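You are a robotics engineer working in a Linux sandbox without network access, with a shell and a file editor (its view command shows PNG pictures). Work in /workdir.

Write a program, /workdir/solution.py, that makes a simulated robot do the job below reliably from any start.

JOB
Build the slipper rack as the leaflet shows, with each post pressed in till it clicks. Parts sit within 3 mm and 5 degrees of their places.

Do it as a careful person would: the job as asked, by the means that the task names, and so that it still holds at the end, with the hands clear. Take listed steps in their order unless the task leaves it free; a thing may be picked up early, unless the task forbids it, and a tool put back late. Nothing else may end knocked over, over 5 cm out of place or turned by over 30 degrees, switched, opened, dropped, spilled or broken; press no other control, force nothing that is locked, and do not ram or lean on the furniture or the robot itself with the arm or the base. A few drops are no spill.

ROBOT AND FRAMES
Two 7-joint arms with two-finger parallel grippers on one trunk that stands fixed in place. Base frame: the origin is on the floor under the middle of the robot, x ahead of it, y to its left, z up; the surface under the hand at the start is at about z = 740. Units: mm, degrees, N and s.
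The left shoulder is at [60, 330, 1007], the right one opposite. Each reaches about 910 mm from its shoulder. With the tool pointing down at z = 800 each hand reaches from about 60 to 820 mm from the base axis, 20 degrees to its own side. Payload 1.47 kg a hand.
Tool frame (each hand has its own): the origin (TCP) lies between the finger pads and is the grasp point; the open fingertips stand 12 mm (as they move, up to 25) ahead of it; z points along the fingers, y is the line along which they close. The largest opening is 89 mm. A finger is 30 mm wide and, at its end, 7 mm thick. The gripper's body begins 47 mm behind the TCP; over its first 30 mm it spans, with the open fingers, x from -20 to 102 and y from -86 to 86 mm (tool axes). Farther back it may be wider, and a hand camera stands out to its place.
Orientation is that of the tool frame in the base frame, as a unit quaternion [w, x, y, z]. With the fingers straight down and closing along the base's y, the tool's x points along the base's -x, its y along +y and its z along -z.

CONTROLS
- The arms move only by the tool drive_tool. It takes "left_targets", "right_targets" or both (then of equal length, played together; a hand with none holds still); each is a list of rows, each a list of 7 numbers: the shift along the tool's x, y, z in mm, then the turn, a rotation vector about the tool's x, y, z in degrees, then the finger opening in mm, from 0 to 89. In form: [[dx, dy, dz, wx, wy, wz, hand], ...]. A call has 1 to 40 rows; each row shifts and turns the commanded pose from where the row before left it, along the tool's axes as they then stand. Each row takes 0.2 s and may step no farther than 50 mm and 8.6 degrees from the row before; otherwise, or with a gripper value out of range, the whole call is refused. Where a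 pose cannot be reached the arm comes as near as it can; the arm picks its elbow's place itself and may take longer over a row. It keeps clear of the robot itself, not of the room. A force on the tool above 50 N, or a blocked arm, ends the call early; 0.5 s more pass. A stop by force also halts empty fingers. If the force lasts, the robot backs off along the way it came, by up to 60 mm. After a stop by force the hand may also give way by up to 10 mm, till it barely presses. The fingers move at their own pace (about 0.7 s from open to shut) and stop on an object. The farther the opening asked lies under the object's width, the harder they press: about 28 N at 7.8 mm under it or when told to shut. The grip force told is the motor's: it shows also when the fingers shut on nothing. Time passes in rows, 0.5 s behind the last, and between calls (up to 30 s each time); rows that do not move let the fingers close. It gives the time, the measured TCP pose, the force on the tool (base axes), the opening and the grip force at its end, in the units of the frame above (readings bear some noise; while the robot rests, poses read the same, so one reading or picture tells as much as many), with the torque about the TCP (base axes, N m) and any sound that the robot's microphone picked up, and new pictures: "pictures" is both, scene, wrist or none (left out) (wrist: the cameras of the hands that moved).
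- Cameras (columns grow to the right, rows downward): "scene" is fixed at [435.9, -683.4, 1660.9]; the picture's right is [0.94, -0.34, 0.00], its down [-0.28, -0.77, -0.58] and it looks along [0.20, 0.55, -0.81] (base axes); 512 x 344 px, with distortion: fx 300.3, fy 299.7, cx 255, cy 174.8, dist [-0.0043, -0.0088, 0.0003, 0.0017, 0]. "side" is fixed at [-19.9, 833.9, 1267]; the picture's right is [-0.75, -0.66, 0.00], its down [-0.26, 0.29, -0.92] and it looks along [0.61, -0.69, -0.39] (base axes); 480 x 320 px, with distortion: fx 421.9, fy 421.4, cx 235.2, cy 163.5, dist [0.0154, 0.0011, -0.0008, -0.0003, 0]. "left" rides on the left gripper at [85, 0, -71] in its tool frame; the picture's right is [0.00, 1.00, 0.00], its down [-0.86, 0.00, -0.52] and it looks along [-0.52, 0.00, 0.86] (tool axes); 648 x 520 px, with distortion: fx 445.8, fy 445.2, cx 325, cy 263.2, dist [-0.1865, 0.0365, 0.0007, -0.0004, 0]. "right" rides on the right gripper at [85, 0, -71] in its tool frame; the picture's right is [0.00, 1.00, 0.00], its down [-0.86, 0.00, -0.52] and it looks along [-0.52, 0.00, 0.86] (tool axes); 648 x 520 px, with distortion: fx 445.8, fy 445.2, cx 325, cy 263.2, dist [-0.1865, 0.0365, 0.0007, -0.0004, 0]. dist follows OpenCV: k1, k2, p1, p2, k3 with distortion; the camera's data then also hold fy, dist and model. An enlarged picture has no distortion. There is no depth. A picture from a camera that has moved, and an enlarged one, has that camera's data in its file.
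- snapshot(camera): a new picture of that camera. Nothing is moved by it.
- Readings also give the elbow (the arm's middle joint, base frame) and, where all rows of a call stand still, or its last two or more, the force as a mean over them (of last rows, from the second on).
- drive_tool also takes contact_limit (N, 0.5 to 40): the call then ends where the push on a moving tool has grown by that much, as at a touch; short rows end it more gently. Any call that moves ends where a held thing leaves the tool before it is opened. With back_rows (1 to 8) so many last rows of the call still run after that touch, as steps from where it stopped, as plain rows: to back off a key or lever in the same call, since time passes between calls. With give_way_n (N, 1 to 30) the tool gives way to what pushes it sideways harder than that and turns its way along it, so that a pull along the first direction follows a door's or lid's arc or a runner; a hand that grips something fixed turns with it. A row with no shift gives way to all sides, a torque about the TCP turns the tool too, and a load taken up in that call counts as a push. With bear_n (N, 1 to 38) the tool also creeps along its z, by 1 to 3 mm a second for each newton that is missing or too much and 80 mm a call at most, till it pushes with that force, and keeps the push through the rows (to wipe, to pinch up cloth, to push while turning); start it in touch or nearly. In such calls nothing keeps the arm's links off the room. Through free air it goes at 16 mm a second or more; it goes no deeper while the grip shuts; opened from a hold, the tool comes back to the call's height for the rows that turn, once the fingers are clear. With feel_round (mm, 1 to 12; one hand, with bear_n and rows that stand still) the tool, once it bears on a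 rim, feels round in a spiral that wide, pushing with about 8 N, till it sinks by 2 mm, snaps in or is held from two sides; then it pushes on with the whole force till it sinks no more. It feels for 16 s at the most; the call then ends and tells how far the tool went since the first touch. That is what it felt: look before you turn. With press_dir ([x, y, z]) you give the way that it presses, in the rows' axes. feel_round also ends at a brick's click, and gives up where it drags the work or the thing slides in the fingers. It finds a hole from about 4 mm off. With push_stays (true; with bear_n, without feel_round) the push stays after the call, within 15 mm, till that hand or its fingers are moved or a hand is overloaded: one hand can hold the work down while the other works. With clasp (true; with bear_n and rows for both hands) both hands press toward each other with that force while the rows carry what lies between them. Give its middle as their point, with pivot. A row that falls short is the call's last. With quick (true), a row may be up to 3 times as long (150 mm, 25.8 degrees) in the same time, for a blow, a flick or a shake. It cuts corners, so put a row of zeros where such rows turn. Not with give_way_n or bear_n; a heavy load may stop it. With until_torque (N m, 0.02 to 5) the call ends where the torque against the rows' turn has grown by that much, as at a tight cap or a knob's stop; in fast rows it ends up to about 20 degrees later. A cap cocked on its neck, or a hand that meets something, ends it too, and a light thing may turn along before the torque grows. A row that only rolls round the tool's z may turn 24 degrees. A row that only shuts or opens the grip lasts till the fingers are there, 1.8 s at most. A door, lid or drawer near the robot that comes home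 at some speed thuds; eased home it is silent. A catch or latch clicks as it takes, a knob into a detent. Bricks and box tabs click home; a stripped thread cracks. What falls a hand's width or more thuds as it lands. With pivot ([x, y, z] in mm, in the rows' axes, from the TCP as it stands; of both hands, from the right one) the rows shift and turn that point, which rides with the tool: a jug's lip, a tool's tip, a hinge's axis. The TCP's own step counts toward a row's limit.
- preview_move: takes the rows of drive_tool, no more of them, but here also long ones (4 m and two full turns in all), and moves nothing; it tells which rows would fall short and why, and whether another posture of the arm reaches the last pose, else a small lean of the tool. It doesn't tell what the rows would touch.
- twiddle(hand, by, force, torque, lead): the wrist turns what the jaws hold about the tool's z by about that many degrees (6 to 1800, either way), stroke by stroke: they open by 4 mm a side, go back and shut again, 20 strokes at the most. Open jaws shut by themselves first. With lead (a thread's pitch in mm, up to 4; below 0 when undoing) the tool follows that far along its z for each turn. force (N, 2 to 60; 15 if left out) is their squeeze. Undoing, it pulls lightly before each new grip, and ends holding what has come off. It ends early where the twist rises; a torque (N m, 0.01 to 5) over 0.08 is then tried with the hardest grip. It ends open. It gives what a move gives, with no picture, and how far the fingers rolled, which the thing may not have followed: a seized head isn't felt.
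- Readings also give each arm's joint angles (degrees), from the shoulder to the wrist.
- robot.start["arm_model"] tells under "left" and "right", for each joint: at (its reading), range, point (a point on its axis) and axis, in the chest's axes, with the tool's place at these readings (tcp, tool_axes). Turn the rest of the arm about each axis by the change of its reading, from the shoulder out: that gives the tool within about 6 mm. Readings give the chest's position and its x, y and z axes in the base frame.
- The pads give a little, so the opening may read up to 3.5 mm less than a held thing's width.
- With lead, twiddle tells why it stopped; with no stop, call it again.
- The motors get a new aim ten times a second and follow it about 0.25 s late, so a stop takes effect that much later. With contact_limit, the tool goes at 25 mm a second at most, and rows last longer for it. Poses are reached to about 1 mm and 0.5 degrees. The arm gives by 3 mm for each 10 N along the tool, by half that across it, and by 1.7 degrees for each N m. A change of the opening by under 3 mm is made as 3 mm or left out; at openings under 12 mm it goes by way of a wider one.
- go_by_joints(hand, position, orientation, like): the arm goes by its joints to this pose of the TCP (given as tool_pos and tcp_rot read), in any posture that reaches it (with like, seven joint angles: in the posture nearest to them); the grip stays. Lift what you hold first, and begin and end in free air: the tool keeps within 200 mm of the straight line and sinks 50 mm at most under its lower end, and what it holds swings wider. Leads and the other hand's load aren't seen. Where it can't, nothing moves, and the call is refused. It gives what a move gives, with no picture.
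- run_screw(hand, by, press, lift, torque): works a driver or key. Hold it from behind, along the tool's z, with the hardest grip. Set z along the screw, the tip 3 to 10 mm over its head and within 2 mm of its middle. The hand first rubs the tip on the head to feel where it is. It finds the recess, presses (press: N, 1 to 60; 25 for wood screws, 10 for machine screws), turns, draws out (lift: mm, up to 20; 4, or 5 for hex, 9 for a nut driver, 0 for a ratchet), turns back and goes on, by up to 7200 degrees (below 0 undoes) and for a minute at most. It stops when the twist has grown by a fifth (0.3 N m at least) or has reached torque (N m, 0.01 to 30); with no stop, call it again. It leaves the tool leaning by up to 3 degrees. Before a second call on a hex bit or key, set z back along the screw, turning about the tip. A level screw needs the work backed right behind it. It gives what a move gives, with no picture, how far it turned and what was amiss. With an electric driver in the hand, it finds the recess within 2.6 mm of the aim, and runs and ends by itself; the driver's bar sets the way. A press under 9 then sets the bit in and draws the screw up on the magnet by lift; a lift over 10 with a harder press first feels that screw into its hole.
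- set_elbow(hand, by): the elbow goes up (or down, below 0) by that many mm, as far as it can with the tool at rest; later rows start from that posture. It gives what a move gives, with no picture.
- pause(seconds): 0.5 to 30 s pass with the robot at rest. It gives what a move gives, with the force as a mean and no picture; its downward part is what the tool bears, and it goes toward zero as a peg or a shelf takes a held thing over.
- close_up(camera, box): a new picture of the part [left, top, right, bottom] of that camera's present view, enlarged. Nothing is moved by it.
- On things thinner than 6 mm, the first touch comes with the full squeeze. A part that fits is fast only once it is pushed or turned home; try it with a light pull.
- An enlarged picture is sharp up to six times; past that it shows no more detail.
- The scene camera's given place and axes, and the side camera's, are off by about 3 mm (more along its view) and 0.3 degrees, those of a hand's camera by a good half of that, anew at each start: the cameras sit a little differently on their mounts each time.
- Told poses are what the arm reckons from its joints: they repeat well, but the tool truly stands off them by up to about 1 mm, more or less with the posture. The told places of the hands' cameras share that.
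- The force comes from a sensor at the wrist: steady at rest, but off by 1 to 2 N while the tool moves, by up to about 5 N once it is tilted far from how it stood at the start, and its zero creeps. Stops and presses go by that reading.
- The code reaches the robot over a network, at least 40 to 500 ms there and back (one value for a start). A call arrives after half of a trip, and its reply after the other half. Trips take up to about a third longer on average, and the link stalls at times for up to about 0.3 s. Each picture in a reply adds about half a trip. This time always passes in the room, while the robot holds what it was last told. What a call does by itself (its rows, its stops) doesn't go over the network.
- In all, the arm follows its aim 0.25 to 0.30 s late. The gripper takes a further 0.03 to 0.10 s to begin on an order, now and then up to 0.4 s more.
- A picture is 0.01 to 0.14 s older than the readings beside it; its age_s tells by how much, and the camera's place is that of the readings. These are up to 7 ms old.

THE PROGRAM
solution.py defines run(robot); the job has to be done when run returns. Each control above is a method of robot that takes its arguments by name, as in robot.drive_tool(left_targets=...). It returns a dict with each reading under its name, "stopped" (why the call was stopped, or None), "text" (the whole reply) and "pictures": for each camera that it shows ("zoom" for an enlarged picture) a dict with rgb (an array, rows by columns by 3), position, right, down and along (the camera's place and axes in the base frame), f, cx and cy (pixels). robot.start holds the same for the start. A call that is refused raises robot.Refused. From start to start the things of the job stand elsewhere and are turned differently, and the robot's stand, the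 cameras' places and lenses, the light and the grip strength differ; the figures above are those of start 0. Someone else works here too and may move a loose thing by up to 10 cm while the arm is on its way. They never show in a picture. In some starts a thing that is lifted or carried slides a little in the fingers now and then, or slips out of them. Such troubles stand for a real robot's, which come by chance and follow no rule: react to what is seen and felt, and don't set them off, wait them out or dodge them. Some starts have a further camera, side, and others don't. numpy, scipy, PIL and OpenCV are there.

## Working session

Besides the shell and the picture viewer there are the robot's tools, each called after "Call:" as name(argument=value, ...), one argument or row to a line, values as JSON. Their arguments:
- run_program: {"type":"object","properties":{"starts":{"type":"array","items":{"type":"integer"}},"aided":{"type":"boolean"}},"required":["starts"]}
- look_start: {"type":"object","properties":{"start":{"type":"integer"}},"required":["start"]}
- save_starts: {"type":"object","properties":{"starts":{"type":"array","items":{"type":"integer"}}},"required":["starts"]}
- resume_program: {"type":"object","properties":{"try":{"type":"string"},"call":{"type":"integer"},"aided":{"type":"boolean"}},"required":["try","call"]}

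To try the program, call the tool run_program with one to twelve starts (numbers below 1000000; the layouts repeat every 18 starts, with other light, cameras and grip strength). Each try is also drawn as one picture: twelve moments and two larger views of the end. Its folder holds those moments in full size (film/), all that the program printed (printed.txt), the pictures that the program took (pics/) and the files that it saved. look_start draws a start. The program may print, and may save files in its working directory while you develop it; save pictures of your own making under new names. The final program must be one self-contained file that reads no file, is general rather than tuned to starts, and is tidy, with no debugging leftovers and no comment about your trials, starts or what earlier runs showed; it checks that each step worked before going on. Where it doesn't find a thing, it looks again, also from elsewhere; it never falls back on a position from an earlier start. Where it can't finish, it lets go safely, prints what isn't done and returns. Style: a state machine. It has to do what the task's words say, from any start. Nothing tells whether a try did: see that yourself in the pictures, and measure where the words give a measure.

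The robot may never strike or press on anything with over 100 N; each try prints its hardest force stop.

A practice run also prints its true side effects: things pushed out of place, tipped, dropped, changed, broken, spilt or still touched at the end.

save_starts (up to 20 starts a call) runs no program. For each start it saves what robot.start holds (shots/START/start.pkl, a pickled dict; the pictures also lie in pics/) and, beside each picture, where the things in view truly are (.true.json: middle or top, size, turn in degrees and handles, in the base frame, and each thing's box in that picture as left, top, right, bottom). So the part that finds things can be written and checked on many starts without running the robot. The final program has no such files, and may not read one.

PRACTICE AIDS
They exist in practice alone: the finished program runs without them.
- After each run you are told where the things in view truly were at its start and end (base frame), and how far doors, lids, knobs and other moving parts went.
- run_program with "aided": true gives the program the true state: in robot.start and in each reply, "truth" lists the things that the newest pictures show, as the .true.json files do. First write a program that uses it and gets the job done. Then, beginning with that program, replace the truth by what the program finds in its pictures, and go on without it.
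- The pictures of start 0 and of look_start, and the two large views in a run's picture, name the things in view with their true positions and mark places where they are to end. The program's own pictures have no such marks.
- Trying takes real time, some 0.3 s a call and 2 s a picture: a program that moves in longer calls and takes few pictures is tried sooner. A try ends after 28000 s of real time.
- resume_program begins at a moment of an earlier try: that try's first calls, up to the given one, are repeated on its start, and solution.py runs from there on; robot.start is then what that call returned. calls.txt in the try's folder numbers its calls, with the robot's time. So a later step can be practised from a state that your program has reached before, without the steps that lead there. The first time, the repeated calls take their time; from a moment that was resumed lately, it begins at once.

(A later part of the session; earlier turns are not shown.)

```bash
cd /workdir && cat src/f_planning.py
```

```text
# ---------------------------------------------------------------------------------------------
# Planning
# ---------------------------------------------------------------------------------------------

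MEETING = np.array([450.0, 0.0, 1100.0])      # where the hands meet to set a fallen part upright
MEETING_OPENING = 48
SHIFTS = {POST: (0, -20, 20), ROD: (0, -40, 40, -75, 75, -110, 110, -140, 140),
          TEAL: (0, -21, 21, -42, 42), PINK: (0, -21, 21, -42, 42)}


def open_for(shape):
    """The fingers' opening on the way to a part and away from it."""
    return 29 if shape in (ROD, BASE) else 32


def open_to_take(part):
    return open_for(part.shape) + 6 * (part.shape in SIDE_PIECES and has_fallen(part))


def width_of(held):
    """The width of a held part between the fingers."""
    on_its_side = held.shape in SIDE_PIECES and abs(held.pose.R[1, 2]) > 0.7
    return BAR_HEIGHT - 4 if on_its_side else GRIPS[held.shape][2]


def clear_of_table(pose, opening):
    """The pose, backed off along the fingers as far as their tips need."""
    tips = pose @ grid([-15, 15], [-opening / 2 - 7, opening / 2 + 7], [fingertip_reach(opening)])
    return backed_off(pose, max(0, TABLE_Z + 2.5 - tips[:, 2].min()) / -pose.R[2, 2])


def grasps(part, roughly=True, shift=0.0, back=0.0):
    """The hand's poses for taking a part, each with the pose that the part then has in the hand, and a cost.

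    The fingers turn a long part about its length until it lies roughly flat between them, so they may come at
    a roll where that is good enough. They may be shifted along the part, and held back from their usual depth.
    """
    point, depth, _ = GRIPS[part.shape]
    headings, pitches = bearing(long_axis(part)) + np.array([0, 180]), (0, 10, -10, 20, 30)
    rolls = (0, 12, -12, 22, -22, 32, -32) if roughly and part.shape is not BASE else (0,)
    if part.shape is POST and has_fallen(part):
        point = middle_of(POST)
    elif part.shape is POST:
        headings, pitches, rolls = range(0, 360, 15), (0, 10, 20, 30), (0,)
    for heading, pitch, roll in itertools.product(headings, pitches, rolls):
        aim = part.pose @ point + shift * long_axis(part) * np.sign(long_axis(part) @ direction(heading))
        rolled = backed_off(Pose(aim, hand_frame(heading, pitch, roll)), depth + back)
        rolled = clear_of_table(rolled, open_to_take(part))
        square = backed_off(Pose(aim, hand_frame(heading, pitch)), length(rolled.p - aim))
        yield rolled, square.inverse() @ part.pose, 0.12 * abs(shift) + 1.2 * back


def odd_grasps(part, failed):
    """The grasps for a part that may lie among others. Those near the spots of failed grasps cost more."""
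    for shift, back in itertools.product(SHIFTS[part.shape], (0, 5, 10)):
        for grasp, hold, cost in grasps(part, True, shift, back):
            yield grasp, hold, cost + 25 * sum(length(grasp.p - spot) < 16 for spot in failed)


def alike(shape, pose):
    """The poses in which a part looks the same as in this one."""
    step = {POST: 20, ROD: 180, BASE: 180}.get(shape, 360)
    return [pose @ level((0, 0, 0), yaw) for yaw in range(0, 360, step)]


class Move:
    """How an arm takes a part to a goal. With a place, the goal is given in the base's frame."""

    def __init__(self, arm, part, grasp, hold, goal):
        self.arm, self.part, self.hold, self.goal = arm, part, hold, goal
        self.grasp = part.pose.inverse() @ grasp
        self.home = part.pose
        self.place = None
        self.tries = 0
        self.returns = 0


def grasp_gap(arm, part, grasp, obstacles):
    return min(arm.clearance(backed_off(grasp, back), open_to_take(part), obstacles) for back in (0, 25))


def can_take(arm, part, bodies):
    obstacles = skins(bodies)
    return any(arm.strain(grasp) < 28 and grasp_gap(arm, part, grasp, obstacles) > 5 for grasp, *_ in grasps(part))


def can_release(arm, held, goal, obstacles):
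    hand = goal @ held.pose.inverse()
    return arm.strain(hand) < np.inf and arm.clearance(hand, open_for(held.shape), obstacles) > 1.5


def plan_move(arm, part, options, goals, others, suits=None):
    """The least awkward way to take a part to one of the goals without touching the others, or None."""
    before, after = skins([part, *others]), skins(others)
    options = [(arm.strain(grasp) + cost, grasp, hold) for grasp, hold, cost in options]
    best, least = None, np.inf
    for strain, grasp, hold in sorted(options, key=lambda option: option[0]):
        if strain >= least:
            break
        gap = grasp_gap(arm, part, grasp, before)
        if gap < 1.5 or suits and not suits(Body(part.shape, hold)):
            continue
        strain += 4 * max(0, 6 - gap)
        releases = [(arm.strain(goal @ hold.inverse()), goal) for goal in goals]
        for more, goal in sorted(releases, key=lambda release: release[0]):
            if strain + more >= least:
                break
            if arm.clearance(goal @ hold.inverse(), open_for(part.shape), after) > 3:
                best, least = Move(arm, part, grasp, hold, goal), strain + more
    return best


def plan_press(arm, part, bodies):
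    """The pose at which the shut fingertips just touch the top of a part."""
    top, obstacles = part.pose @ (0, 0, TOPS[part.shape]), skins(body for body in bodies if body is not part)
    headings = [heading_and_lean(arm.pose.R)[0]]
    if part.shape is POST:
        headings += list(arm.outward(top) + np.arange(-90, 91, 30))
    poses = []
    for heading, pitch in itertools.product(headings, (0, 10, 20, 30, -10)):
        frame = hand_frame(heading, pitch)
        poses.append(Pose(top - frame @ (-15 * np.sign(pitch), 0, fingertip_reach(SHUT)), frame))
    for pose in sorted(poses, key=arm.strain):
        if arm.strain(pose) < np.inf and arm.clearance(pose.shifted(4 * Z), SHUT, obstacles) > 1:
            return pose
    raise Trouble(f"the top of the {part.shape.name} is out of reach")


def end_grips(held):
    """The poses, in the holding hand's frame, at which the other hand can take a part by one end.

    That is a post's peg, or a side piece's boss on the side of the holding hand's camera.
    """
    if held.shape is POST:
        point, inward, across = (0, 0, PEG_LENGTH - 2), long_axis(held), Y
    else:
        end = np.sign(long_axis(held)[0])
        point = (end * (HALF_WIDTH + 10), 0, held.shape.skin[:, 2].max() / 2)
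        inward, across = -end * long_axis(held), held.pose.R[:, 1]
    return [Pose(held.pose @ point, squared(np.c_[np.cross(s * across, inward), s * across, inward])) for s in SIGNS]


def can_hand_over(held):
    hand = hand_shape(MEETING_OPENING)
    return all(grip.R[0, 2] < 0 and hand.distance(grip @ hand.skin).min() > 10 for grip in end_grips(held))


def plan_meeting(right, held, wanted):
    """How a fallen part gets from its pose in the left hand to the wanted one, by way of the right hand.

    Gives the poses of the left and the right hand for passing it over, and those for passing it back.
    """
    grips = end_grips(held)
    first = Pose(MEETING, hand_frame(-90, 45 + bearing(-grips[0].R[::2, 2]) / 2))
    if held.shape is POST:
        second = Pose(MEETING, turn(-bearing(-wanted.R[::-2, 2]) / 2 * Z) @ hand_frame(0, 0, -90))
        post = second @ wanted
        taking = min((first @ grip for grip in grips), key=lambda pose: abs(right.twist(pose)))
        return (first, taking), (second, Pose(post @ (0, 0, PEG_LENGTH - 2), hand_frame(bearing(post.R[:, 2]), 90)))
    ways = [(first @ grip, first @ wanted @ held.pose.inverse() @ grip) for grip in grips]
    taking, giving = min(ways, key=lambda poses: max(abs(right.twist(pose)) for pose in poses))
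    return (first, taking), (first, giving)


def room_at(room, points):
    return sample(room, cells_of(points))


def least_effort(arm, points, along, pitches):
    """How awkward it is to work at the points, with the fingers pitched outward along these directions."""
    outward = unit((points - arm.shoulder) * (1, 1, 0))
    along = outward if along is None else along * np.sign((along * outward).sum(-1, keepdims=True))
    efforts = []
    for pitch in np.radians(pitches):
        slack = arm.slack(points, np.sin(pitch) * along - np.cos(pitch) * Z)
        efforts.append(np.degrees(pitch) + np.maximum(0, 40 - slack) + 20 * np.maximum(0, 18 - slack))
    return np.min(efforts, axis=0)


def choose_site(left, right, table, base, fixed, loose):
    """A place for the base where the arms reach the whole rack and the fewest loose parts are in the way."""
    sites = np.vstack([[*base.pose.p[:2], base.pose.yaw], grid(np.arange(420, 700, 8), np.arange(-150, 350, 8),
                                                               np.arange(0, 180, 6))])
    along = direction(sites[:, 2])
    across = np.cross(Z, along)

    def at(x, y, height=0.0):
        return np.c_[sites[:, :2], np.full(len(sites), TABLE_Z + height)] + x * along + y * across

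    top = STEPS[-1][0].pose.p[2] + 50
    cost = sum(0.5 * least_effort(left, at(x, y, top - 15), None, (0, 10, 20)) for x, y in CORNERS)
    cost += sum(least_effort(left, at(s * HALF_LENGTH, 0, top), across, (0, 10)) for s in SIGNS)
    cost += sum(0.3 * least_effort(right, at(0, y, top), along, (0, 10, 20)) for y in NOTCHES)
    rim = np.stack([at(x, y) for x in span(HALF_LENGTH, 30) for y in span(HALF_WIDTH, 30)])
    cost += 20 * np.maximum(0, 29 - room_at(room_in(table), rim).min(0))
    room = room_at(room_in(~footprint(fixed, 0)), rim).min(0)
    cost += 20 * np.maximum(0, 38 - room) + 0.4 * np.maximum(0, 75 - room)
    for part in loose:
        room = room_at(room_in(~footprint([part], 0)), rim).min(0)
        cost += 14 * (room < 36) + 6 * (room < 70)
    cost[0] -= 8
    x, y, yaw = sites[np.argmin(cost)]
    return level((x, y, TABLE_Z), yaw)


def spare_spots(arm, table, taken, site):
    """Free spots far from the site for a long part. It lies across the arm, so that it can be taken either way."""
    spots = grid(np.arange(380, 720, 10), np.arange(-100, 800, 10), [TABLE_Z], np.arange(-45, 46, 15))
    middles, swerves = spots[:, :3], spots[:, 3]
    yaws = bearing((middles - arm.shoulder).T) + 90 + swerves
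    free = room_in((room_in(table) > 12) & ~footprint(taken, 0))
    room = np.min([room_at(free, middles + x * direction(yaws)) + 0.1 * abs(x) for x in (-80, -40, 0, 40, 80)], axis=0)
    worth = np.minimum(room, 46) + 0.06 * length(middles - site.p) - 0.12 * np.abs(swerves)
    worth[(room < 34) | (arm.slack(middles + 100 * Z, -Z) < 30)] = -np.inf
    poses = []
    while len(poses) < 8 and worth.max() > -np.inf:
        best = worth.argmax()
        poses.append(level(middles[best], yaws[best]))
        worth[length(middles - middles[best]) < 30] = -np.inf
    return poses
```

```bash
cd /workdir && sed -n 1,330p src/g_builder.py
```

```text
# ---------------------------------------------------------------------------------------------
# The job, as a state machine: each state is a method that returns the next one
# ---------------------------------------------------------------------------------------------

SURVEY_EYES = {"right": [(610, -420, 1260), (610, -140, 1260)],
               "left": [(580, 170, 1260), (570, 530, 1260), (800, 420, 1200)]}
SURVEY_SHIFTS = [(0, 0, 0), (-70, 90, 0), (60, -90, -20)]
RACK_COLOURS = ["black", "teal", "pink", "cap"]
HOVER = 12.0            # of a part over its seat
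MOST_TRIES = 4          # at seating a part, before it is put back
MOST_TROUBLES = 10      # since the last part was built in


def first_of(results):
    return next(filter(None, results), None)


class Builder:
    def __init__(self, robot):
        self.left, self.right = Arm(robot, "left"), Arm(robot, "right")
        self.table = None
        self.base = None
        self.site = None        # where the base is to stand
        self.fixtures = []
        self.loose = []
        self.strays = []        # loose parts that may lie any way
        self.built = {}         # the part in each filled place
        self.unpressed = []     # parts that are in their places, but not known to be home
        self.move = None
        self.failed_grasps = []
        self.calibrated = False
        self.unsure = False     # whether the table has to be looked over again
        self.troubles = 0

    def run(self, state):
        while state:
            try:
                state = state()
            except Trouble as trouble:
                state = self.recover(trouble)

    # What is where

    def rack(self):
        return [self.base, *self.built.values()] if self.base else []

    def bodies(self, without=None):
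        return [body for body in (*self.fixtures, *self.loose, *self.rack()) if body is not without]

    def others(self):
        return self.bodies(self.move.part)

    def ready(self, *shapes):
        return [part for part in self.loose if part.shape in shapes and part not in self.strays]

    def wanted(self, shape):
        return sum(place.shape is shape and place not in self.built for place in PLACES)

    def missing(self, shape):
        return max(0, self.wanted(shape) - sum(part.shape is shape for part in self.loose))

    def next_places(self):
        """The free places of the first step that is not done."""
        return first_of([place for place in step if place not in self.built] for step in STEPS) or []

    def slots(self, shape):
        fixture, slots = (self.fixtures[0], HOLDER_SLOTS) if shape is POST else (self.fixtures[1], CRADLE_SLOTS)
        return [fixture.pose @ Pose(slot) for slot in slots]

    def free_slots(self, shape):
        return [slot for slot in self.slots(shape)
                if all(length(part.pose.p - slot.p) > 25 for part in self.ready(shape))]

    def arm_for(self, shape):
        return self.right if shape is ROD else self.left

    def shift_rack(self, motion):
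        for body in self.rack():
            body.pose = motion @ body.pose

    def use(self, arm):
        """Gets the other arm out of the way."""
        (self.right if arm is self.left else self.left).park(self.bodies())
        return arm

    def go_on(self):
        if self.unsure:
            return self.survey
        if self.move and self.move.part in self.unpressed:
            return self.press
        if self.strays:
            return self.tidy
        return self.choose if self.built else self.arrange

    def once_more(self, state):
        """Goes to a state that makes up for a mishap, unless there have been too many."""
        self.troubles += 1
        return state if self.troubles <= MOST_TROUBLES else self.give_up

    # States that prepare the work

    def survey(self):
        """Looks over the whole table, from other spots after each trouble, and finds the kit."""
        shift = SURVEY_SHIFTS[self.troubles % len(SURVEY_SHIFTS)]
        views = []
        for arm in (self.right, self.left):
            self.use(arm).park(self.bodies())
            views += [arm.look_from(eye_at(np.add(eye, shift)), self.bodies(), OPEN) for eye in SURVEY_EYES[arm.side]]
        self.take_stock(views)
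        missing = [shape.name for shape in TOPS if self.missing(shape)]
        if missing and self.troubles < len(SURVEY_SHIFTS):
            raise Trouble(f"a {missing[0]} is not to be seen")
        self.unsure = False
        return self.go_on

    def take_stock(self, views):
        top = TopView(views, 18)
        if not self.built:
            self.table = TopView(views, 0).table()
        self.take_stock_of_rack(views, top)
        if not self.built:
            holders = find(views, top, HOLDER, "wood", self.table, 1, 0.4)
            rows = find(views, top, ROD_ROW, "steel", self.table, 1, 0.5)
            if not (holders and rows):
                raise Trouble("the posts and rods are not to be seen")
            self.fixtures = [holders[0], Body(CRADLE, rows[0].pose)]
        posts, rods = ([Body(shape, slot) for slot in self.slots(shape)] for shape in (POST, ROD))
        untouched = [part for part in self.ready(*TOPS) if not (self.move and part is self.move.part)]
        self.loose = [post for post in posts if presence(views, post, "cap", self.rack()) > 0.55]
        self.loose += [rod for rod in rods if presence(views, Body(ROD_SHINE, rod.pose), "steel", self.rack()) > 0.5]
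        blanked = [view.without([*self.rack(), *self.loose]) for view in views]
        top = TopView(blanked, 18)
        for shape in SIDE_PIECES:
            self.loose += find(blanked, top, shape, shape.name, self.table, self.wanted(shape), 0.5)
        if not self.built:
            self.fixtures += find_leaflet(views, self.table, self.bodies())
        self.strays = [part for part in self.loose if self.move and self.troubles and part.shape is not POST and not any(
            other.shape is part.shape and length(other.pose.p - part.pose.p) < 6 for other in untouched)]
        for shape in filter(self.missing, TOPS):
            known = [body for body in self.bodies() if body.shape not in (HOLDER, CRADLE)]
            found = find_lying(TopView([view.without(known) for view in views], 18), shape, self.table,
                               self.missing(shape))
            self.loose += found
            self.strays += found

    def take_stock_of_rack(self, views, top):
        found = [base.pose for base in find(views, top, BASE, "black", self.table, 1, 0.3 if self.built else 0.6)]
        if not self.built and found:
            self.base = Body(BASE, found[0])
            return
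        if self.built:
            last = self.base.pose
            for pose in (last, *(level(pose.p, last.yaw + wrap(pose.yaw - last.yaw, 180)) for pose in found)):
                rack = [body.moved(pose @ last.inverse()) for body in self.rack()]
                fit = Fit(best_views(views, pose.p), rack, RACK_COLOURS, pose, FLAT)
                if fit.good(0.55):
                    self.shift_rack(fit.pose @ last.inverse())
                    return
        raise Trouble("the base is not to be seen")

    def arrange(self):
        """Clears a site that both arms reach, and takes the base there."""
        if self.site is None:
            movable = [piece for piece in self.ready(*SIDE_PIECES) if can_take(self.left, piece, self.bodies())]
            fixed = [body for body in self.bodies(self.base) if body not in movable]
            self.site = choose_site(self.left, self.right, self.table, self.base, fixed, movable)
        base = Body(BASE, self.site)
        rack = [base, *(place.moved(self.site) for place in PLACES)]
        for piece in self.ready(*SIDE_PIECES):
            in_the_way = (footprint([piece], 14) & footprint([base], 0)).any()
            if in_the_way or can_take(self.left, piece, [piece]) and not can_take(self.left, piece, [piece, *rack]):
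                self.move = self.plan_aside(piece)
                if self.move:
                    return self.locate
                if in_the_way:
                    self.site = None
                    raise Trouble(f"a {piece.shape.name} is in the base's way")
        off = self.site.inverse() @ self.base.pose
        if length(off.p) > 14 or abs(wrap(off.yaw, 180)) > 5:
            for arm in (self.left, self.right):
                self.move = plan_move(arm, self.base, grasps(self.base), alike(BASE, self.site), self.bodies(self.base))
                if self.move:
                    return self.locate
            self.site = None
            raise Trouble("the base cannot be taken to its site")
        return self.choose if self.calibrated else self.calibrate

    def spare_poses(self, part):
        """Lists of poses in which a part may be laid aside as it lies, the best list first."""
        if part.shape is ROD:
            return [alike(ROD, slot) for slot in self.free_slots(ROD)]
        site = self.base.pose if self.built else self.site or self.base.pose
        taken = [*self.bodies(part), Body(Shape("site", [Box((-205, 205), (-130, 130), (0, 1))]), site)]
        way = lying(part.shape, turn(90 * Y if part.shape is POST else roll_of(part) * X))
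        return [[spot @ level((0, 0, 0), yaw) @ way for yaw in (0, 180)]
                for spot in spare_spots(self.left, self.table, taken, site)]

    def plan_aside(self, part, suits=None):
        """The move that lays a part aside, with the usual grasp if it can."""
        choices = [list(odd_grasps(part, self.failed_grasps))]
        if part not in self.strays:
            choices.insert(0, list(grasps(part)))
        return first_of(plan_move(self.arm_for(part.shape), part, options, goals, self.bodies(part), suits)
                        for options, goals in itertools.product(choices, self.spare_poses(part)))

    def plan_into_rack(self, part):
        for place in self.next_places():
            move = plan_move(self.arm_for(part.shape), part, grasps(part, part.shape not in SIDE_PIECES),
                             alike(part.shape, self.base.pose @ place.pose), self.bodies(part))
            if move:
                move.place, move.goal = place, self.base.pose.inverse() @ move.goal
                return move
        return None

    def calibrate(self):
        """Works out how the hands' cameras sit, from views of the base from all round."""
        middle = self.base.pose.p
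        for arm in (self.left, self.right):
            self.use(arm)
            outward = arm.outward(middle)
            poses = [Pose(middle + 70 * direction(outward + twist) + height * Z, hand_frame(outward + twist))
                     for twist, height in ((-100, 250), (0, 170), (100, 250))]
            poses += [eye_at(middle + height * Z, outward) for height in (300, 480)]
            views = [arm.look_from(pose, self.bodies(), OPEN) for pose in poses]
            calibration, share = calibrate(views, self.base.pose)
            if share < 0.6:
                raise Trouble("the base is not where it was")
            arm.calibration = calibration
        self.calibrated = True
        return self.survey

    def choose(self):
        """Picks the next place to fill, in the leaflet's order, and the part and the grasp for it."""
        if not self.next_places():
            return self.inspect
        shape = self.next_places()[0].shape
        parts = sorted(self.ready(shape), key=self.urgency)
        self.move = first_of(map(self.plan_into_rack, parts))
        if self.move:
            return self.find_rack
        self.move = first_of(map(self.plan_aside, parts if shape in SIDE_PIECES else ()))
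        if self.move:
            return self.locate
        raise Trouble(f"no {shape.name} can be taken to its place")

    def urgency(self, part):
        """Lowest for the parts that would hinder the next steps most."""
        hindered = [piece.pose.p for piece in self.loose if piece.shape is TEAL and part.shape is POST]
        return min([length(part.pose.p - self.base.pose.p) - 100, *(length(part.pose.p - p) for p in hindered)])

    # States that move one part

    def find_rack(self):
        """Measures the rack, which pressing shifts, with the hand turned as it will bring the part."""
        move, arm = self.move, self.use(self.move.arm)
        hand = self.base.pose @ move.goal @ move.hold.inverse()
        top = skins(self.rack())[:, 2].max()
        eye = backed_off(Pose(self.base.pose.p + (top - TABLE_Z) / 2 * Z, hand.R), 260)
        view = arm.look_from(eye.shifted(max(0, top + 130 - eye.p[2]) * Z), self.bodies(), open_for(move.part.shape))
        self.fit_rack(view, self.base.pose, (6, 6, 0, 0, 0, 2))
        return self.locate

    def fit_rack(self, view, frame, spreads, blockers=()):
        fit = Fit([view], self.rack(), RACK_COLOURS, frame, spreads, blockers, 14)
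        if not (fit.good(0.4, 25) if blockers else fit.good(0.5)):
            raise Trouble("the rack is not where it was")
        self.shift_rack(fit.motion)

    def locate(self):
        """Measures the part from just above, with the hand turned as it will take it."""
        move, part = self.move, self.move.part
        arm = self.use(move.arm)
        grasp = part.pose @ move.grasp
        if part.shape is ROD:
            eye = self.over_rod_end(grasp, part.pose)
        elif part.shape is BASE:
            eye = grasp @ Pose((70, 0, -250))
        else:
            eye = backed_off(grasp, 55 if part.shape is POST else 75)
        view = arm.look_from(eye, self.bodies(), open_for(part.shape))
        colours = {POST: ["wood", "cap"], ROD: ["steel"], BASE: ["black"], TEAL: ["teal"], PINK: ["pink"]}[part.shape]
        spreads = {POST: (3, 3, 0, 0, 0, 0.3), ROD: (0, 3, 0, 0, 0, 0.1)}.get(part.shape, FLAT)
        group = [part]
        if part.shape is POST:
            group = [body for body in (*self.fixtures, *self.loose) if body.shape in (HOLDER, POST)]
        looks = [Body(ROD_SHINE, part.pose)] if part.shape is ROD else group
        fit = Fit([view], looks, colours, part.pose, spreads, [body for body in self.bodies() if body not in group], 22)
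        if not fit.good(0.4 if part.shape is POST else 0.5, 25):
            raise Trouble(f"the {part.shape.name} is not where it was")
        for body in group:
            body.pose = fit.motion @ body.pose
        if part.shape is ROD:
            part.pose = by_its_end(view, part.pose)
        if part.shape in SIDE_PIECES:
            contrast = notch_contrast([view], part.pose)
            if abs(contrast) < NOTCHED or not fit.good(0.6):
                raise Trouble(f"the {part.shape.name} does not stand upright")
            if contrast < 0:
                part.pose = part.pose @ level((0, 0, 0), 180)
                return self.once_more(self.go_on)
        move.home = part.pose
        return self.grasp

    @staticmethod
    def over_rod_end(hand, rod):
        """The hand shifted to where its camera has a rod's nearer end in view."""
        end = rod.p - ROD_HALF * rod.R[:, 0] * np.sign(rod.R[:, 0] @ hand.R[:, 0])
        return Pose(end - hand.R @ (25, 0, 85), hand.R)

    def grasp(self):
        move, arm, part = self.move, self.move.arm, self.move.part
        grasp, held = part.pose @ move.grasp, Body(part.shape, move.hold)
        arm.travel(backed_off(grasp, 50), self.bodies(), open_to_take(part))
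        if arm.feel(grasp, 8, 4.0) or length(arm.pose.p - grasp.p) < 3:
            arm.set_grip(SHUT)
        if arm.grip != SHUT or abs(arm.opening - width_of(held)) > (7.5 if part in self.strays else 3.5):
            self.failed_grasps.append(grasp.p)
            arm.set_grip(open_to_take(part))
            arm.slide(backed_off(arm.pose, 50))
            raise Trouble(f"the fingers did not get hold of the {part.shape.name}")
        arm.held = held
        arm.slide(arm.pose.shifted(40 * Z), step=8.0)
        if has_fallen(part) and can_hand_over(held):
            return self.turn_over
        return self.align if move.place else self.set_down

    def set_down(self):
        """Stands the held part on the table, or back in its holder."""
        move, arm, part = self.move, self.move.arm, self.move.part
        goal = move.goal @ arm.held.pose.inverse()
```

```bash
cd /workdir && sed -n 330,620p src/g_builder.py
```

```text
        goal = move.goal @ arm.held.pose.inverse()
        if part.shape not in (POST, ROD) and part not in self.strays:
            half = part.shape.skin[:, 0].max()
            view = arm.look_from(goal.shifted(goal.R @ (half - 75, 55, 0) + (half + 60) * Z), self.others())
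            view = view.without([arm.held.moved(view.tool)], 25).without(self.others(), 8)
            if is_taken(view, Body(part.shape, move.goal), self.table):
                raise Trouble(f"something lies where the {part.shape.name} is to stand")
        arm.travel(goal.shifted(55 * Z), self.others())
        if arm.feel(goal.shifted(8 * Z), 7, 4.0):
            arm.feel(goal.shifted(-3 * Z), 6, 1.5)
        if arm.pose.p[2] > goal.p[2] + 12:
            raise Trouble(f"something is under the {part.shape.name}")
        part.pose = move.goal
        self.let_go(arm)
        return self.go_on

    @staticmethod
    def let_go(arm):
        opening, arm.held = open_for(arm.held.shape), None
        arm.set_grip(opening)
        arm.rise(45)

    def align(self):
        """Measures the held part and its seat in one picture, from close beside the seat."""
        move, arm, shape = self.move, self.move.arm, self.move.part.shape
        seat = self.base.pose @ move.goal
        hand = seat @ arm.held.pose.inverse()
        if shape is ROD:
            eye = self.over_rod_end(hand, seat)
        else:
            aside = hand.R[:, 1] * np.sign(hand.R[:, 1] @ (self.base.pose.p - seat.p)) * (-34 if shape is POST else 45)
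            eye = hand.shifted(aside + (DEPTHS[shape] + HOVER + 4) * Z)
        view = arm.look_from(eye, self.others())
        self.fit_rack(view, Pose(seat.p, self.base.pose.R), (3, 3, 0, 0, 0, 0.3), [self.measure_held(arm, view)])
        return self.insert

    def measure_held(self, arm, view):
        held = arm.held.moved(view.tool)
        if held.shape is not ROD:
            colours = ["cap", "black"] if held.shape is POST else [held.shape.name]
            tilt = 3.0 if self.move.tries else 0.3
            fit = Fit([view], [held], colours, view.tool, (0.8, 0.5, 4, 0.15, tilt, 0.1), reach=30)
            if fit.good(0.4, 20):
                held = held.moved(fit.motion)
                arm.held = held.moved(view.tool.inverse())
        return held

    def insert(self):
        """Lowers the held part onto its seat, and lets the chamfers lead it in."""
        move, arm, shape = self.move, self.move.arm, self.move.part.shape
        seat = self.base.pose @ move.goal
        hand, depth = seat @ arm.held.pose.inverse(), DEPTHS[shape]
        over = hand.shifted((depth + HOVER) * Z)
        arm.slide(Pose(np.r_[over.p[:2], max(over.p[2], arm.pose.p[2])], over.R), over, step=16.0)
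        arm.slide(hand.shifted((depth + 6) * Z), step=3.0)
        arm.clicked = False
        arm.follow(arm.trace([hand.shifted((depth + 4) * Z), hand.shifted(-2 * Z)], 2.0), contact_limit=4)
        for _ in range(3):
            before = arm.pose.p[2]
            if before - hand.p[2] < 4:
                break
            arm.bear(9, 4)
            if before - arm.pose.p[2] < 0.5:
                break
        if shape is ROD and arm.pose.p[2] - hand.p[2] > 2:
            arm.wiggle(3 * seat.R[:, 0])
        if arm.force[2] > 3:
            arm.bear(1, 3)
        if arm.pose.p[2] - hand.p[2] > depth - 7 and shape is not ROD:
            arm.slide(over)
            move.tries += 1
            if move.tries < MOST_TRIES:
                return self.align
            raise Trouble(f"the {shape.name} does not go in")
        move.part.pose = seat
        self.loose.remove(move.part)
        self.strays = [part for part in self.strays if part is not move.part]
        self.built[move.place] = move.part
        self.unpressed.append(move.part)
        self.let_go(arm)
        return self.press

    def take_out(self, place):
        """Counts the part in a place as loose again."""
        part = self.built.pop(place)
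        self.unpressed = [other for other in self.unpressed if other is not part]
        self.loose.append(part)

    def press(self):
        """Presses the part home with the shut fingertips, a post until it clicks, and feels how high it stands."""
        move, arm, part = self.move, self.move.arm, self.move.part
        touch = plan_press(arm, part, self.bodies())
        arm.travel(touch.shifted(22 * Z), self.bodies(), SHUT)
        arm.slide(touch.shifted(12 * Z))
        unloaded = arm.force
        if arm.feel(touch.shifted(-6 * Z), 5, 1.5) and (arm.force - unloaded)[2] < 2:
            self.take_out(move.place)
            raise Trouble(f"the {part.shape.name} is not in its place")
        if part.shape is POST:
            for force in (26, 38, 38, 38):
                if not arm.clicked:
                    arm.bear(force, 5)
            if not arm.clicked:
                arm.call([np.r_[-Z @ arm.told.R, 0, 0, 0]] * 5)
        else:
            arm.bear(10, 5)
        proud = arm.pose.p[2] - touch.p[2]
        arm.bear(1, 6 if part.shape is POST else 3)
        arm.rise(25)
        move.tries += 1
        if arm.clicked if part.shape is POST else proud < 3:
            self.unpressed.remove(part)
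            self.troubles = 0
            return self.go_on
        if move.tries > MOST_TRIES:
            return self.choose if proud < 3 else self.give_up
        if proud < 3:
            return self.press
        self.take_out(move.place)
        part.pose = part.pose.shifted(proud * Z)
        return self.grasp

    # States after a trouble

    def recover(self, trouble):
        print(f"Trouble: {trouble}.")
        self.unsure = True
        return self.report if self.troubles > MOST_TROUBLES + 1 else self.once_more(self.withdraw)

    def withdraw(self):
        """Lifts a hand that is low. What it holds is put back, so that the table can be looked over again."""
        for arm in (self.left, self.right):
            if arm.pose.p[2] < 1050:
                arm.rise(60)
            if arm.held and arm is not self.move.arm:
                self.lay_down(arm)
        return self.put_back if self.move and self.move.arm.held else self.survey

    def lay_down(self, arm):
        """Lowers what a hand holds until it rests, and lets go of it."""
        arm.feel(arm.pose.shifted((TABLE_Z - arm.pose.p[2]) * Z), 5, 5.0)
        self.let_go(arm)

    def put_back(self):
        move, arm, part = self.move, self.move.arm, self.move.part
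        spots = [move.home]
        if part.shape is BASE:
            spots += alike(BASE, self.site)
        elif part.shape in SIDE_PIECES or part in self.strays and (part.shape is ROD or has_fallen(part)):
            spare = list(itertools.chain(*self.spare_poses(part)))
            spots = spare + spots if part in self.strays else spots + spare
        obstacles = skins(self.others())
        spots = [spot for spot in spots if can_release(arm, arm.held, spot, obstacles)] or spots
        move.place, move.goal = None, spots[move.returns % len(spots)]
        move.returns += 1
        return self.set_down

    def tidy(self):
        """Takes a close look at each stray part, and sets out to lay it as it is wanted. A post waits for its turn."""
        for part in list(self.strays):
            if part.shape is POST and all(place.shape is not POST for place in self.next_places()):
                continue
            self.examine(part)
            if self.lies_ready(part):
                self.strays.remove(part)
                continue
            self.move = has_fallen(part) and self.plan_aside(part, can_hand_over) or self.plan_aside(part)
            if self.move:
                return self.once_more(self.grasp)
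        return self.choose if self.built else self.arrange

    def turn_over(self):
        """Sets a fallen part upright in the left hand: the right hand takes it by one end and passes it back."""
        left, right, part = self.left, self.right, self.move.part
        onward = self.plan_onward(part)
        (offering, taking), (retaking, giving) = plan_meeting(right, left.held, onward.hold)
        left.travel(offering, self.others())
        in_the_air = [Body(hand_shape(MEETING_OPENING), offering), left.held.moved(offering)]
        right.travel(backed_off(taking, 60), [*self.others(), *in_the_air], MEETING_OPENING)
        self.hand_over(left, right, taking, offering @ left.held.pose)
        left.slide(backed_off(retaking, 75))
        right.slide(giving)
        self.hand_over(right, left, retaking, retaking @ onward.hold)
        self.move, part.pose = onward, onward.home
        right.park(self.others())
        return self.align if onward.place else self.put_back

    def plan_onward(self, part):
        """The move of a fallen part as if it had stood upright: a post in the holder, a side piece on the table."""
        if part.shape is POST:
            move = first_of(self.plan_into_rack(Body(POST, slot)) for slot in self.free_slots(POST))
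            if not move:
                raise Trouble("no post can be taken to its place")
            move.part = part
            return move
        move, point = copy.copy(self.move), np.array(GRIPS[part.shape][0])
        move.hold = move.hold @ Pose(point, turn(-roll_of(part) * X)) @ Pose(-point)
        move.home = level(np.r_[(part.pose @ point)[:2], TABLE_Z], part.pose.yaw)
        return move

    @staticmethod
    def hand_over(giver, taker, grasp, pose):
        """Passes the part that is at a pose from one hand to the other."""
        shape = giver.held.shape
        taker.feel(grasp, 8, 4.0)
        taker.set_grip(SHUT)
        if taker.opening < GRIPS[shape][2] - 3:
            taker.set_grip(MEETING_OPENING)
            taker.slide(backed_off(grasp, 75))
            raise Trouble(f"the {taker.side} hand did not get hold of the {shape.name}")
        taker.held, giver.held = Body(shape, grasp.inverse() @ pose), None
        giver.set_grip(MEETING_OPENING)
        giver.slide(backed_off(giver.pose, 75))

    def examine(self, part):
        arm, middle = self.use(self.arm_for(part.shape)), part.pose @ middle_of(part.shape)
        others = self.bodies(part)
        around = skins([part, *(body for body in others if body.shape in (BASE, *TOPS))])
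        top = around[length((around - middle)[:, :2]) < 70, 2].max()
        eye = np.r_[middle[:2], top + (350 if part.shape is ROD else 250)]
        across = unit(np.cross(Z, long_axis(part)))
        views = [arm.look_from(eye_at(eye + side * 60 * across, arm.outward(middle)), self.bodies(), OPEN)
                 for side in SIGNS]
        part.pose = measure_stray(views, part, [body for body in others if body.shape not in (HOLDER, CRADLE)])

    def lies_ready(self, part):
        """Whether a part lies as it did in the kit; if so, it gets that very pose."""
        poses = [level(np.r_[part.pose.p[:2], TABLE_Z], part.pose.yaw)]
        if part.shape is ROD:
            slots = [slot @ Pose((np.clip((slot.inverse() @ part.pose.p)[0], -12, 12), 0, 0))
                     for slot in self.free_slots(ROD)]
            poses = [pose for slot in slots for pose in alike(ROD, slot)]
        for pose in poses:
            if length(pose @ part.shape.skin - part.skin()).max() < 7:
                part.pose = pose
                return True
        return False

    # Ends

    def inspect(self):
        """Looks whether the top tier lies as it should."""
        arm = self.use(self.right)
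        view = arm.look_from(eye_at(self.base.pose.p + 560 * Z, arm.outward(self.base.pose.p)), self.bodies(), OPEN)
        self.fit_rack(view, self.base.pose, FLAT)
        for place in STEPS[-1]:
            if presence([view], Body(ROD_SHINE, self.built[place].pose), "steel", ()) < 0.3:
                self.take_out(place)
                raise Trouble("a rod has left its place")
        return self.finish

    def give_up(self):
        for arm in (self.left, self.right):
            if arm.held:
                self.lay_down(arm)
        return self.finish

    def finish(self):
        for arm in (self.right, self.left):
            arm.park(self.bodies())
        return self.report

    def report(self):
        undone = [f"{self.wanted(shape)} x {shape.name} not in place" for shape in TOPS if self.wanted(shape)]
        undone += [f"a {part.shape.name} not pressed home" for part in self.unpressed]
        print("Not done: " + ", ".join(undone) + "." if undone else "The rack is built.")


def run(robot):
    builder = Builder(robot)
    builder.run(builder.survey)
```

```bash
cd /workdir && ls runs | tail -30 && cat dev/st.py dev/rv.py dev/devlog.py dev/drop.py resume.py dev/ev.sh
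```

```text
019_start35
019_start36
019_start42
019_start44
019_start45
020_start46
020_start47
020_start48
020_start49
020_start50
020_start51
020_start52
020_start53
020_start54
020_start55
020_start61
020_start62
021_start46
022_start46
023_start46
024_start46
025_start46
026_start46
027_start46
028_start1
028_start12
028_start2
028_start4
028_start6
028_start7
from off import *
import io,zlib,sol
def names():
    d={k:v for k,v in vars(sol).items() if isinstance(v,Shape)}
    d.update({'P%d'%i:p for i,p in enumerate(PLACES)});d['robot']=None;return d
def states(run): return pickle.load(open(f'/workdir/runs/{run}/states.pkl','rb'))
def builder(data):
    d=names()
    class U(pickle.Unpickler):
        def persistent_load(_,k): return d[k] if k in d else getattr(sol,k[1:])
    return U(io.BytesIO(zlib.decompress(data))).load()
from off import *
SH={s.name:s for s in(BASE,POST,ROD,TEAL,PINK,HOLDER,CRADLE)}
def load(run):
    out=[];usual={}
    for d in pickle.load(open(f'/workdir/runs/{run}/views.pkl','rb')):
        if d.get('usual') is not None: usual[d['side']]=d['usual']
        c=Calibration();c.mount=Pose(d['cal'][0],d['cal'][1]);c.tilt=d['cal'][2]
        v=View(d['pic'],c,d['opening'],usual.get(d['side']));usual.setdefault(d['side'],d.get('usual') if d.get('usual') is not None else v.table_colour);v.state=d['state'];v.side=d['side'];v.truth=d.get('truth');v.cal=c
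        v.bodies=[Body(SH[n],Pose(p,R)) for n,p,R,_,_ in d['bodies']]
        v.rack=[b for b,x in zip(v.bodies,d['bodies']) if x[3]];v.part=next((b for b,x in zip(v.bodies,d['bodies']) if x[4]),None)
        v.held=d['held'] and Body(SH[d['held'][0]],v.tool@Pose(*d['held'][1:]));out.append(v)
    return out
def overlay(v,sc=1):
    im=draw(v,(),sc,False).copy();bs=[b for b in v.bodies if not(v.held and b is v.part)]+([v.held] if v.held else [])
    for b in bs:
        for c in b.shape.colours-{None}:
            for p in v.outline(b,c,bs)[1]: im[tuple(((p[::-1]+.5)*sc-.5).round().astype(int))]=(0,255,255) if b is v.held or b is v.part else (255,0,0)
    return im
def sheet(ims,cols,out='/workdir/v/a.png'):
    while len(ims)%cols: ims.append(ims[0]*0)
    cv2.imwrite(out,np.vstack([np.hstack(ims[i:i+cols]) for i in range(0,len(ims),cols)]))
if __name__=='__main__':
    # rv.py cols scale run:idx ...
    ims=[];cache={}
    for a in sys.argv[3:]:
        r,ix=a.split(':')
        if r not in cache: cache[r]=load(r)
        for i in ix.split(','):
            v=cache[r][int(i)];im=overlay(v,float(sys.argv[2]));cv2.putText(im,f'{r} {i} {v.state}',(3,14),0,.5,(0,255,255),1);ims.append(im)
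    sheet(ims,int(sys.argv[1]))
# ---- development logging ----
import pickle,re,time as _time,traceback
_LOG=open('log.txt','w');_V=[];_S={'t':0,'n':0,'state':''}
np.set_printoptions(precision=1,suppress=True,linewidth=200)
def log(*a): print(*a,file=_LOG,flush=True)
def _pp(P):
    h,l=heading_and_lean(P.R) if P.R[2,2]<0 else (P.yaw,turn_onto(Z,P.R[:,2]));return '%s h%.1f l%.1f'%(P.p,h,length(l))
_order=Arm.order
def order(self,control,**k):
    def c(**kk):
        rep=control(**kk);_S['n']+=1;_S['t']=rep['t'];_S['rep']=rep;return rep
    try: return _order(self,c,**k)
    finally:
        rep=_S['rep']
        ex=[l[:42] if "force on the tool changed" in l else l[:260] for l in rep['text'].split('\n') if not l.startswith(('left_','right_','chest','t:','left joints','right joints')) and l.strip()]
        log('    #%d %s n%d'%(_S['n'],self.side[0],len(k.get(self.side+'_targets',()))),_pp(self.pose),'F',self.force,'w',self.opening,'J',*[round(x) for x in rep[self.side+'_joint angles']],ex or '')
Arm.order=order
_pres=presence
def presence(views,body,*a):
    r=_pres(views,body,*a);_S.setdefault('pres',[]).append('%s%.2f'%(body.shape.name[0],r));return r
_look=Arm.look
def look(self):
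    v=_look(self);b=_S['B']
    _V.append(dict(state=_S['state'],side=self.side,pic=_S['rep']['pictures'][self.side],opening=round(self.opening),usual=self.table_colour,cal=(self.calibration.mount.p,self.calibration.mount.R,self.calibration.tilt),
        bodies=[(x.shape.name,x.pose.p,x.pose.R,x in b.rack(),b.move is not None and x is b.move.part) for x in b.bodies() if x.shape.name!='leaflet'],held=self.held and (self.held.shape.name,self.held.pose.p,self.held.pose.R),truth=_S['rep'].get('truth')))
    v.index=len(_V)-1;return v
Arm.look=look
_fit=Fit.__init__
def fit(self,views,bodies,colours,*a,**k):
    _fit(self,views,bodies,colours,*a,**k)
    log('   fit v%s %s %s'%([getattr(v,'index',None) for v in views],bodies[0].shape.name,'+'.join(colours)),self.change,'share %.2f n %d'%(self.share,self.matched),_pp(self.pose))
Fit.__init__=fit
_cal=calibrate
def calibrate(views,base):
    c,s=_cal(views,base);log('   cal',c.mount.p,turn_vector(CAMERA_MOUNT.R.T@c.mount.R)*10,turn_vector(c.tilt)*10,'share %.2f'%s);return c,s
import io,base64,zlib
_ST=[]
def _names():
    d={k:v for k,v in globals().items() if isinstance(v,Shape)}
    d.update({'P%d'%i:p for i,p in enumerate(PLACES)});return d
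def _dump(b):
    ids={id(v):k for k,v in _names().items()};ids[id(b.left.robot)]='robot'
    ids.update({id(v):'C'+k for k,v in globals().items() if isinstance(v,type) and v.__module__==__name__})
    class P(pickle.Pickler):
        def persistent_id(_,o): return ids.get(id(o))
    f=io.BytesIO();P(f,2).dump(b);return zlib.compress(f.getvalue())
def _load(data,robot):
    d=_names();d['robot']=robot
    class U(pickle.Unpickler):
        def persistent_load(_,k): return d[k] if k in d else globals()[k[1:]]
    return U(io.BytesIO(zlib.decompress(data))).load()
def _wrap(name):
    f=getattr(Builder,name)
    def g(self,*a):
        if _S.get('pres'): log('   presence',*_S.pop('pres'))
        _S['state']=name;_S['B']=self;m=self.move
        if name!='recover': _ST.append((_S['n'],name,_dump(self)))
        log('>',name,'t',_S['t'],'call',_S['n'],*(a or ()),*([m.part.shape.name,m.part.pose.p,'->',m.goal.p] if m and name in('locate',) else []))
        return f(self,*a)
    setattr(Builder,name,g)
for _n in 'survey arrange calibrate choose locate grasp set_down align insert press recover finish search inspect give_up find_rack put_back withdraw report tidy turn_over'.split():
    if hasattr(Builder,_n): _wrap(_n)
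_run=run
def run(robot):
    try:
        if '_RESUME' in globals():
            _S['n'],name,data=_RESUME;b=_load(data,robot);_S['B']=b
            if 'experiment' in globals(): experiment(b)
            else: b.run(getattr(b,name))
        else: _run(robot)
    except Exception: log(traceback.format_exc());print('CRASH',traceback.format_exc()[-300:])
    finally: pickle.dump(_V,open('views.pkl','wb'));pickle.dump(_ST,open('states.pkl','wb'))
_ms=measure_stray
def measure_stray(views,part,others):
    p=_ms(views,part,others);b=Body(part.shape,p)
    log('   stray',part.shape.name,'mid',p@middle_of(part.shape),'axis',long_axis(b)*10,'roll',round(bearing(p.R[2,:0:-1])),'notch %.2f'%notch_contrast(views,p));return p
_lf=Arm.look_from
def look_from(self,pose,*a):
    v=_lf(self,pose,*a)
    if v.tool.p[2]-pose.p[2]>7: log('   eye raised',round(v.tool.p[2]-pose.p[2]))
    return v
Arm.look_from=look_from
# ---- forced drops ----
import random
_D={'rng':None,'left':0,'count':None,'held':False}
_P={'pink':0.45,'teal':0.25,'rod':0.15,'post':0.1,'base':0.2}
_call=Arm.call
def call(self,steps,**o):
    if _D['rng'] is None:
        _D['rng']=random.Random(str(self.robot.start['pictures']['scene']['position']) if self.robot.start.get('pictures') else 1);_D['left']=3
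    r=_D['rng']
    if _S['state']=='grasp' and self.held and not _D['held']:
        _D['count']=r.randint(2,25) if _D['left'] and r.random()<_P[self.held.shape.name] else None
    if _S['state']=='grasp': _D['held']=bool(self.held)
    if self.held and _D['count'] is not None and not o.get('contact_limit') and not o.get('bear_n'):
        if _D['count']<len(steps):
            k=min(_D['count'],36);_D['count']=None;_D['left']-=1
            rows=[[*map(float,s),0.0] for s in steps[:k+2]]+[[0.0]*7]*2
            rows=[list(x) for x in rows]
            for x in rows[k:k+3]: x[6]=self.opening+10
            log('   DROP',self.held.shape.name,'in',_S['state'])
            held,self.held=self.held,None
            self.order(self.robot.drive_tool,**{self.side+'_targets':rows})
            self.held=held
            return self.order(self.robot.drive_tool,**{self.side+'_targets':[[0.0]*7]})
        _D['count']-=len(steps)
    return _call(self,steps,**o)
Arm.call=call
# resume.py run call [state] [extra files]: build solution.py that resumes from the saved state
import sys,pickle,subprocess
run,call=sys.argv[1],int(sys.argv[2]);extra=[a for a in sys.argv[3:] if a.endswith('.py')];name=[a for a in sys.argv[3:] if not a.endswith('.py')]
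st=[s for s in pickle.load(open(f'runs/{run}/states.pkl','rb')) if s[0]==call and (not name or s[1]==name[0])]
print([s[:2] for s in st])
open('dev/_resume.py','w').write('_RESUME=%r\n'%(st[0],))
subprocess.run(['python','build.py','dev/devlog.py','dev/_resume.py',*extra])
# ev.sh run : events of a run
grep -E 'DROP|recover|stray|eye raised|> (tidy|turn_over|put_back|give_up|report)|Trace|Error' runs/$1/log.txt | cut -c1-150
```

```bash
cd /workdir && grep -h presence runs/02[0-8]*/log.txt runs/019*/log.txt 2>/dev/null | tr ' ' '\n' | grep '^p[0-9]' | sort | uniq -c | sort -k2 | awk '{printf "%s:%s ",$2,$1}'; echo; grep -h presence runs/02[0-8]*/log.txt | tr ' ' '\n' | grep '^r[0-9]' | sort | uniq -c | sort -k2 | awk '{printf "%s:%s ",$2,$1}'
```

```text
p0.00:459 p0.05:12 p0.06:2 p0.08:5 p0.11:24 p0.13:2 p0.14:1 p0.16:9 p0.18:6 p0.20:1 p0.21:8 p0.23:1 p0.24:2 p0.26:1 p0.29:4 p0.32:1 p0.34:6 p0.36:1 p0.39:1 p0.76:1 p0.79:4 p0.84:4 p0.87:2 p0.89:7 p0.92:1 p1.00:787 
r0.00:80 r0.01:5 r0.06:2 r0.08:3 r0.10:1 r0.11:1 r0.13:2 r0.14:4 r0.15:1 r0.16:1 r0.17:2 r0.18:3 r0.19:1 r0.20:1 r0.26:2 r0.27:1 r0.28:1 r0.29:1 r0.77:1 r0.92:1 r0.97:2 r0.99:62 r1.00:509 
```

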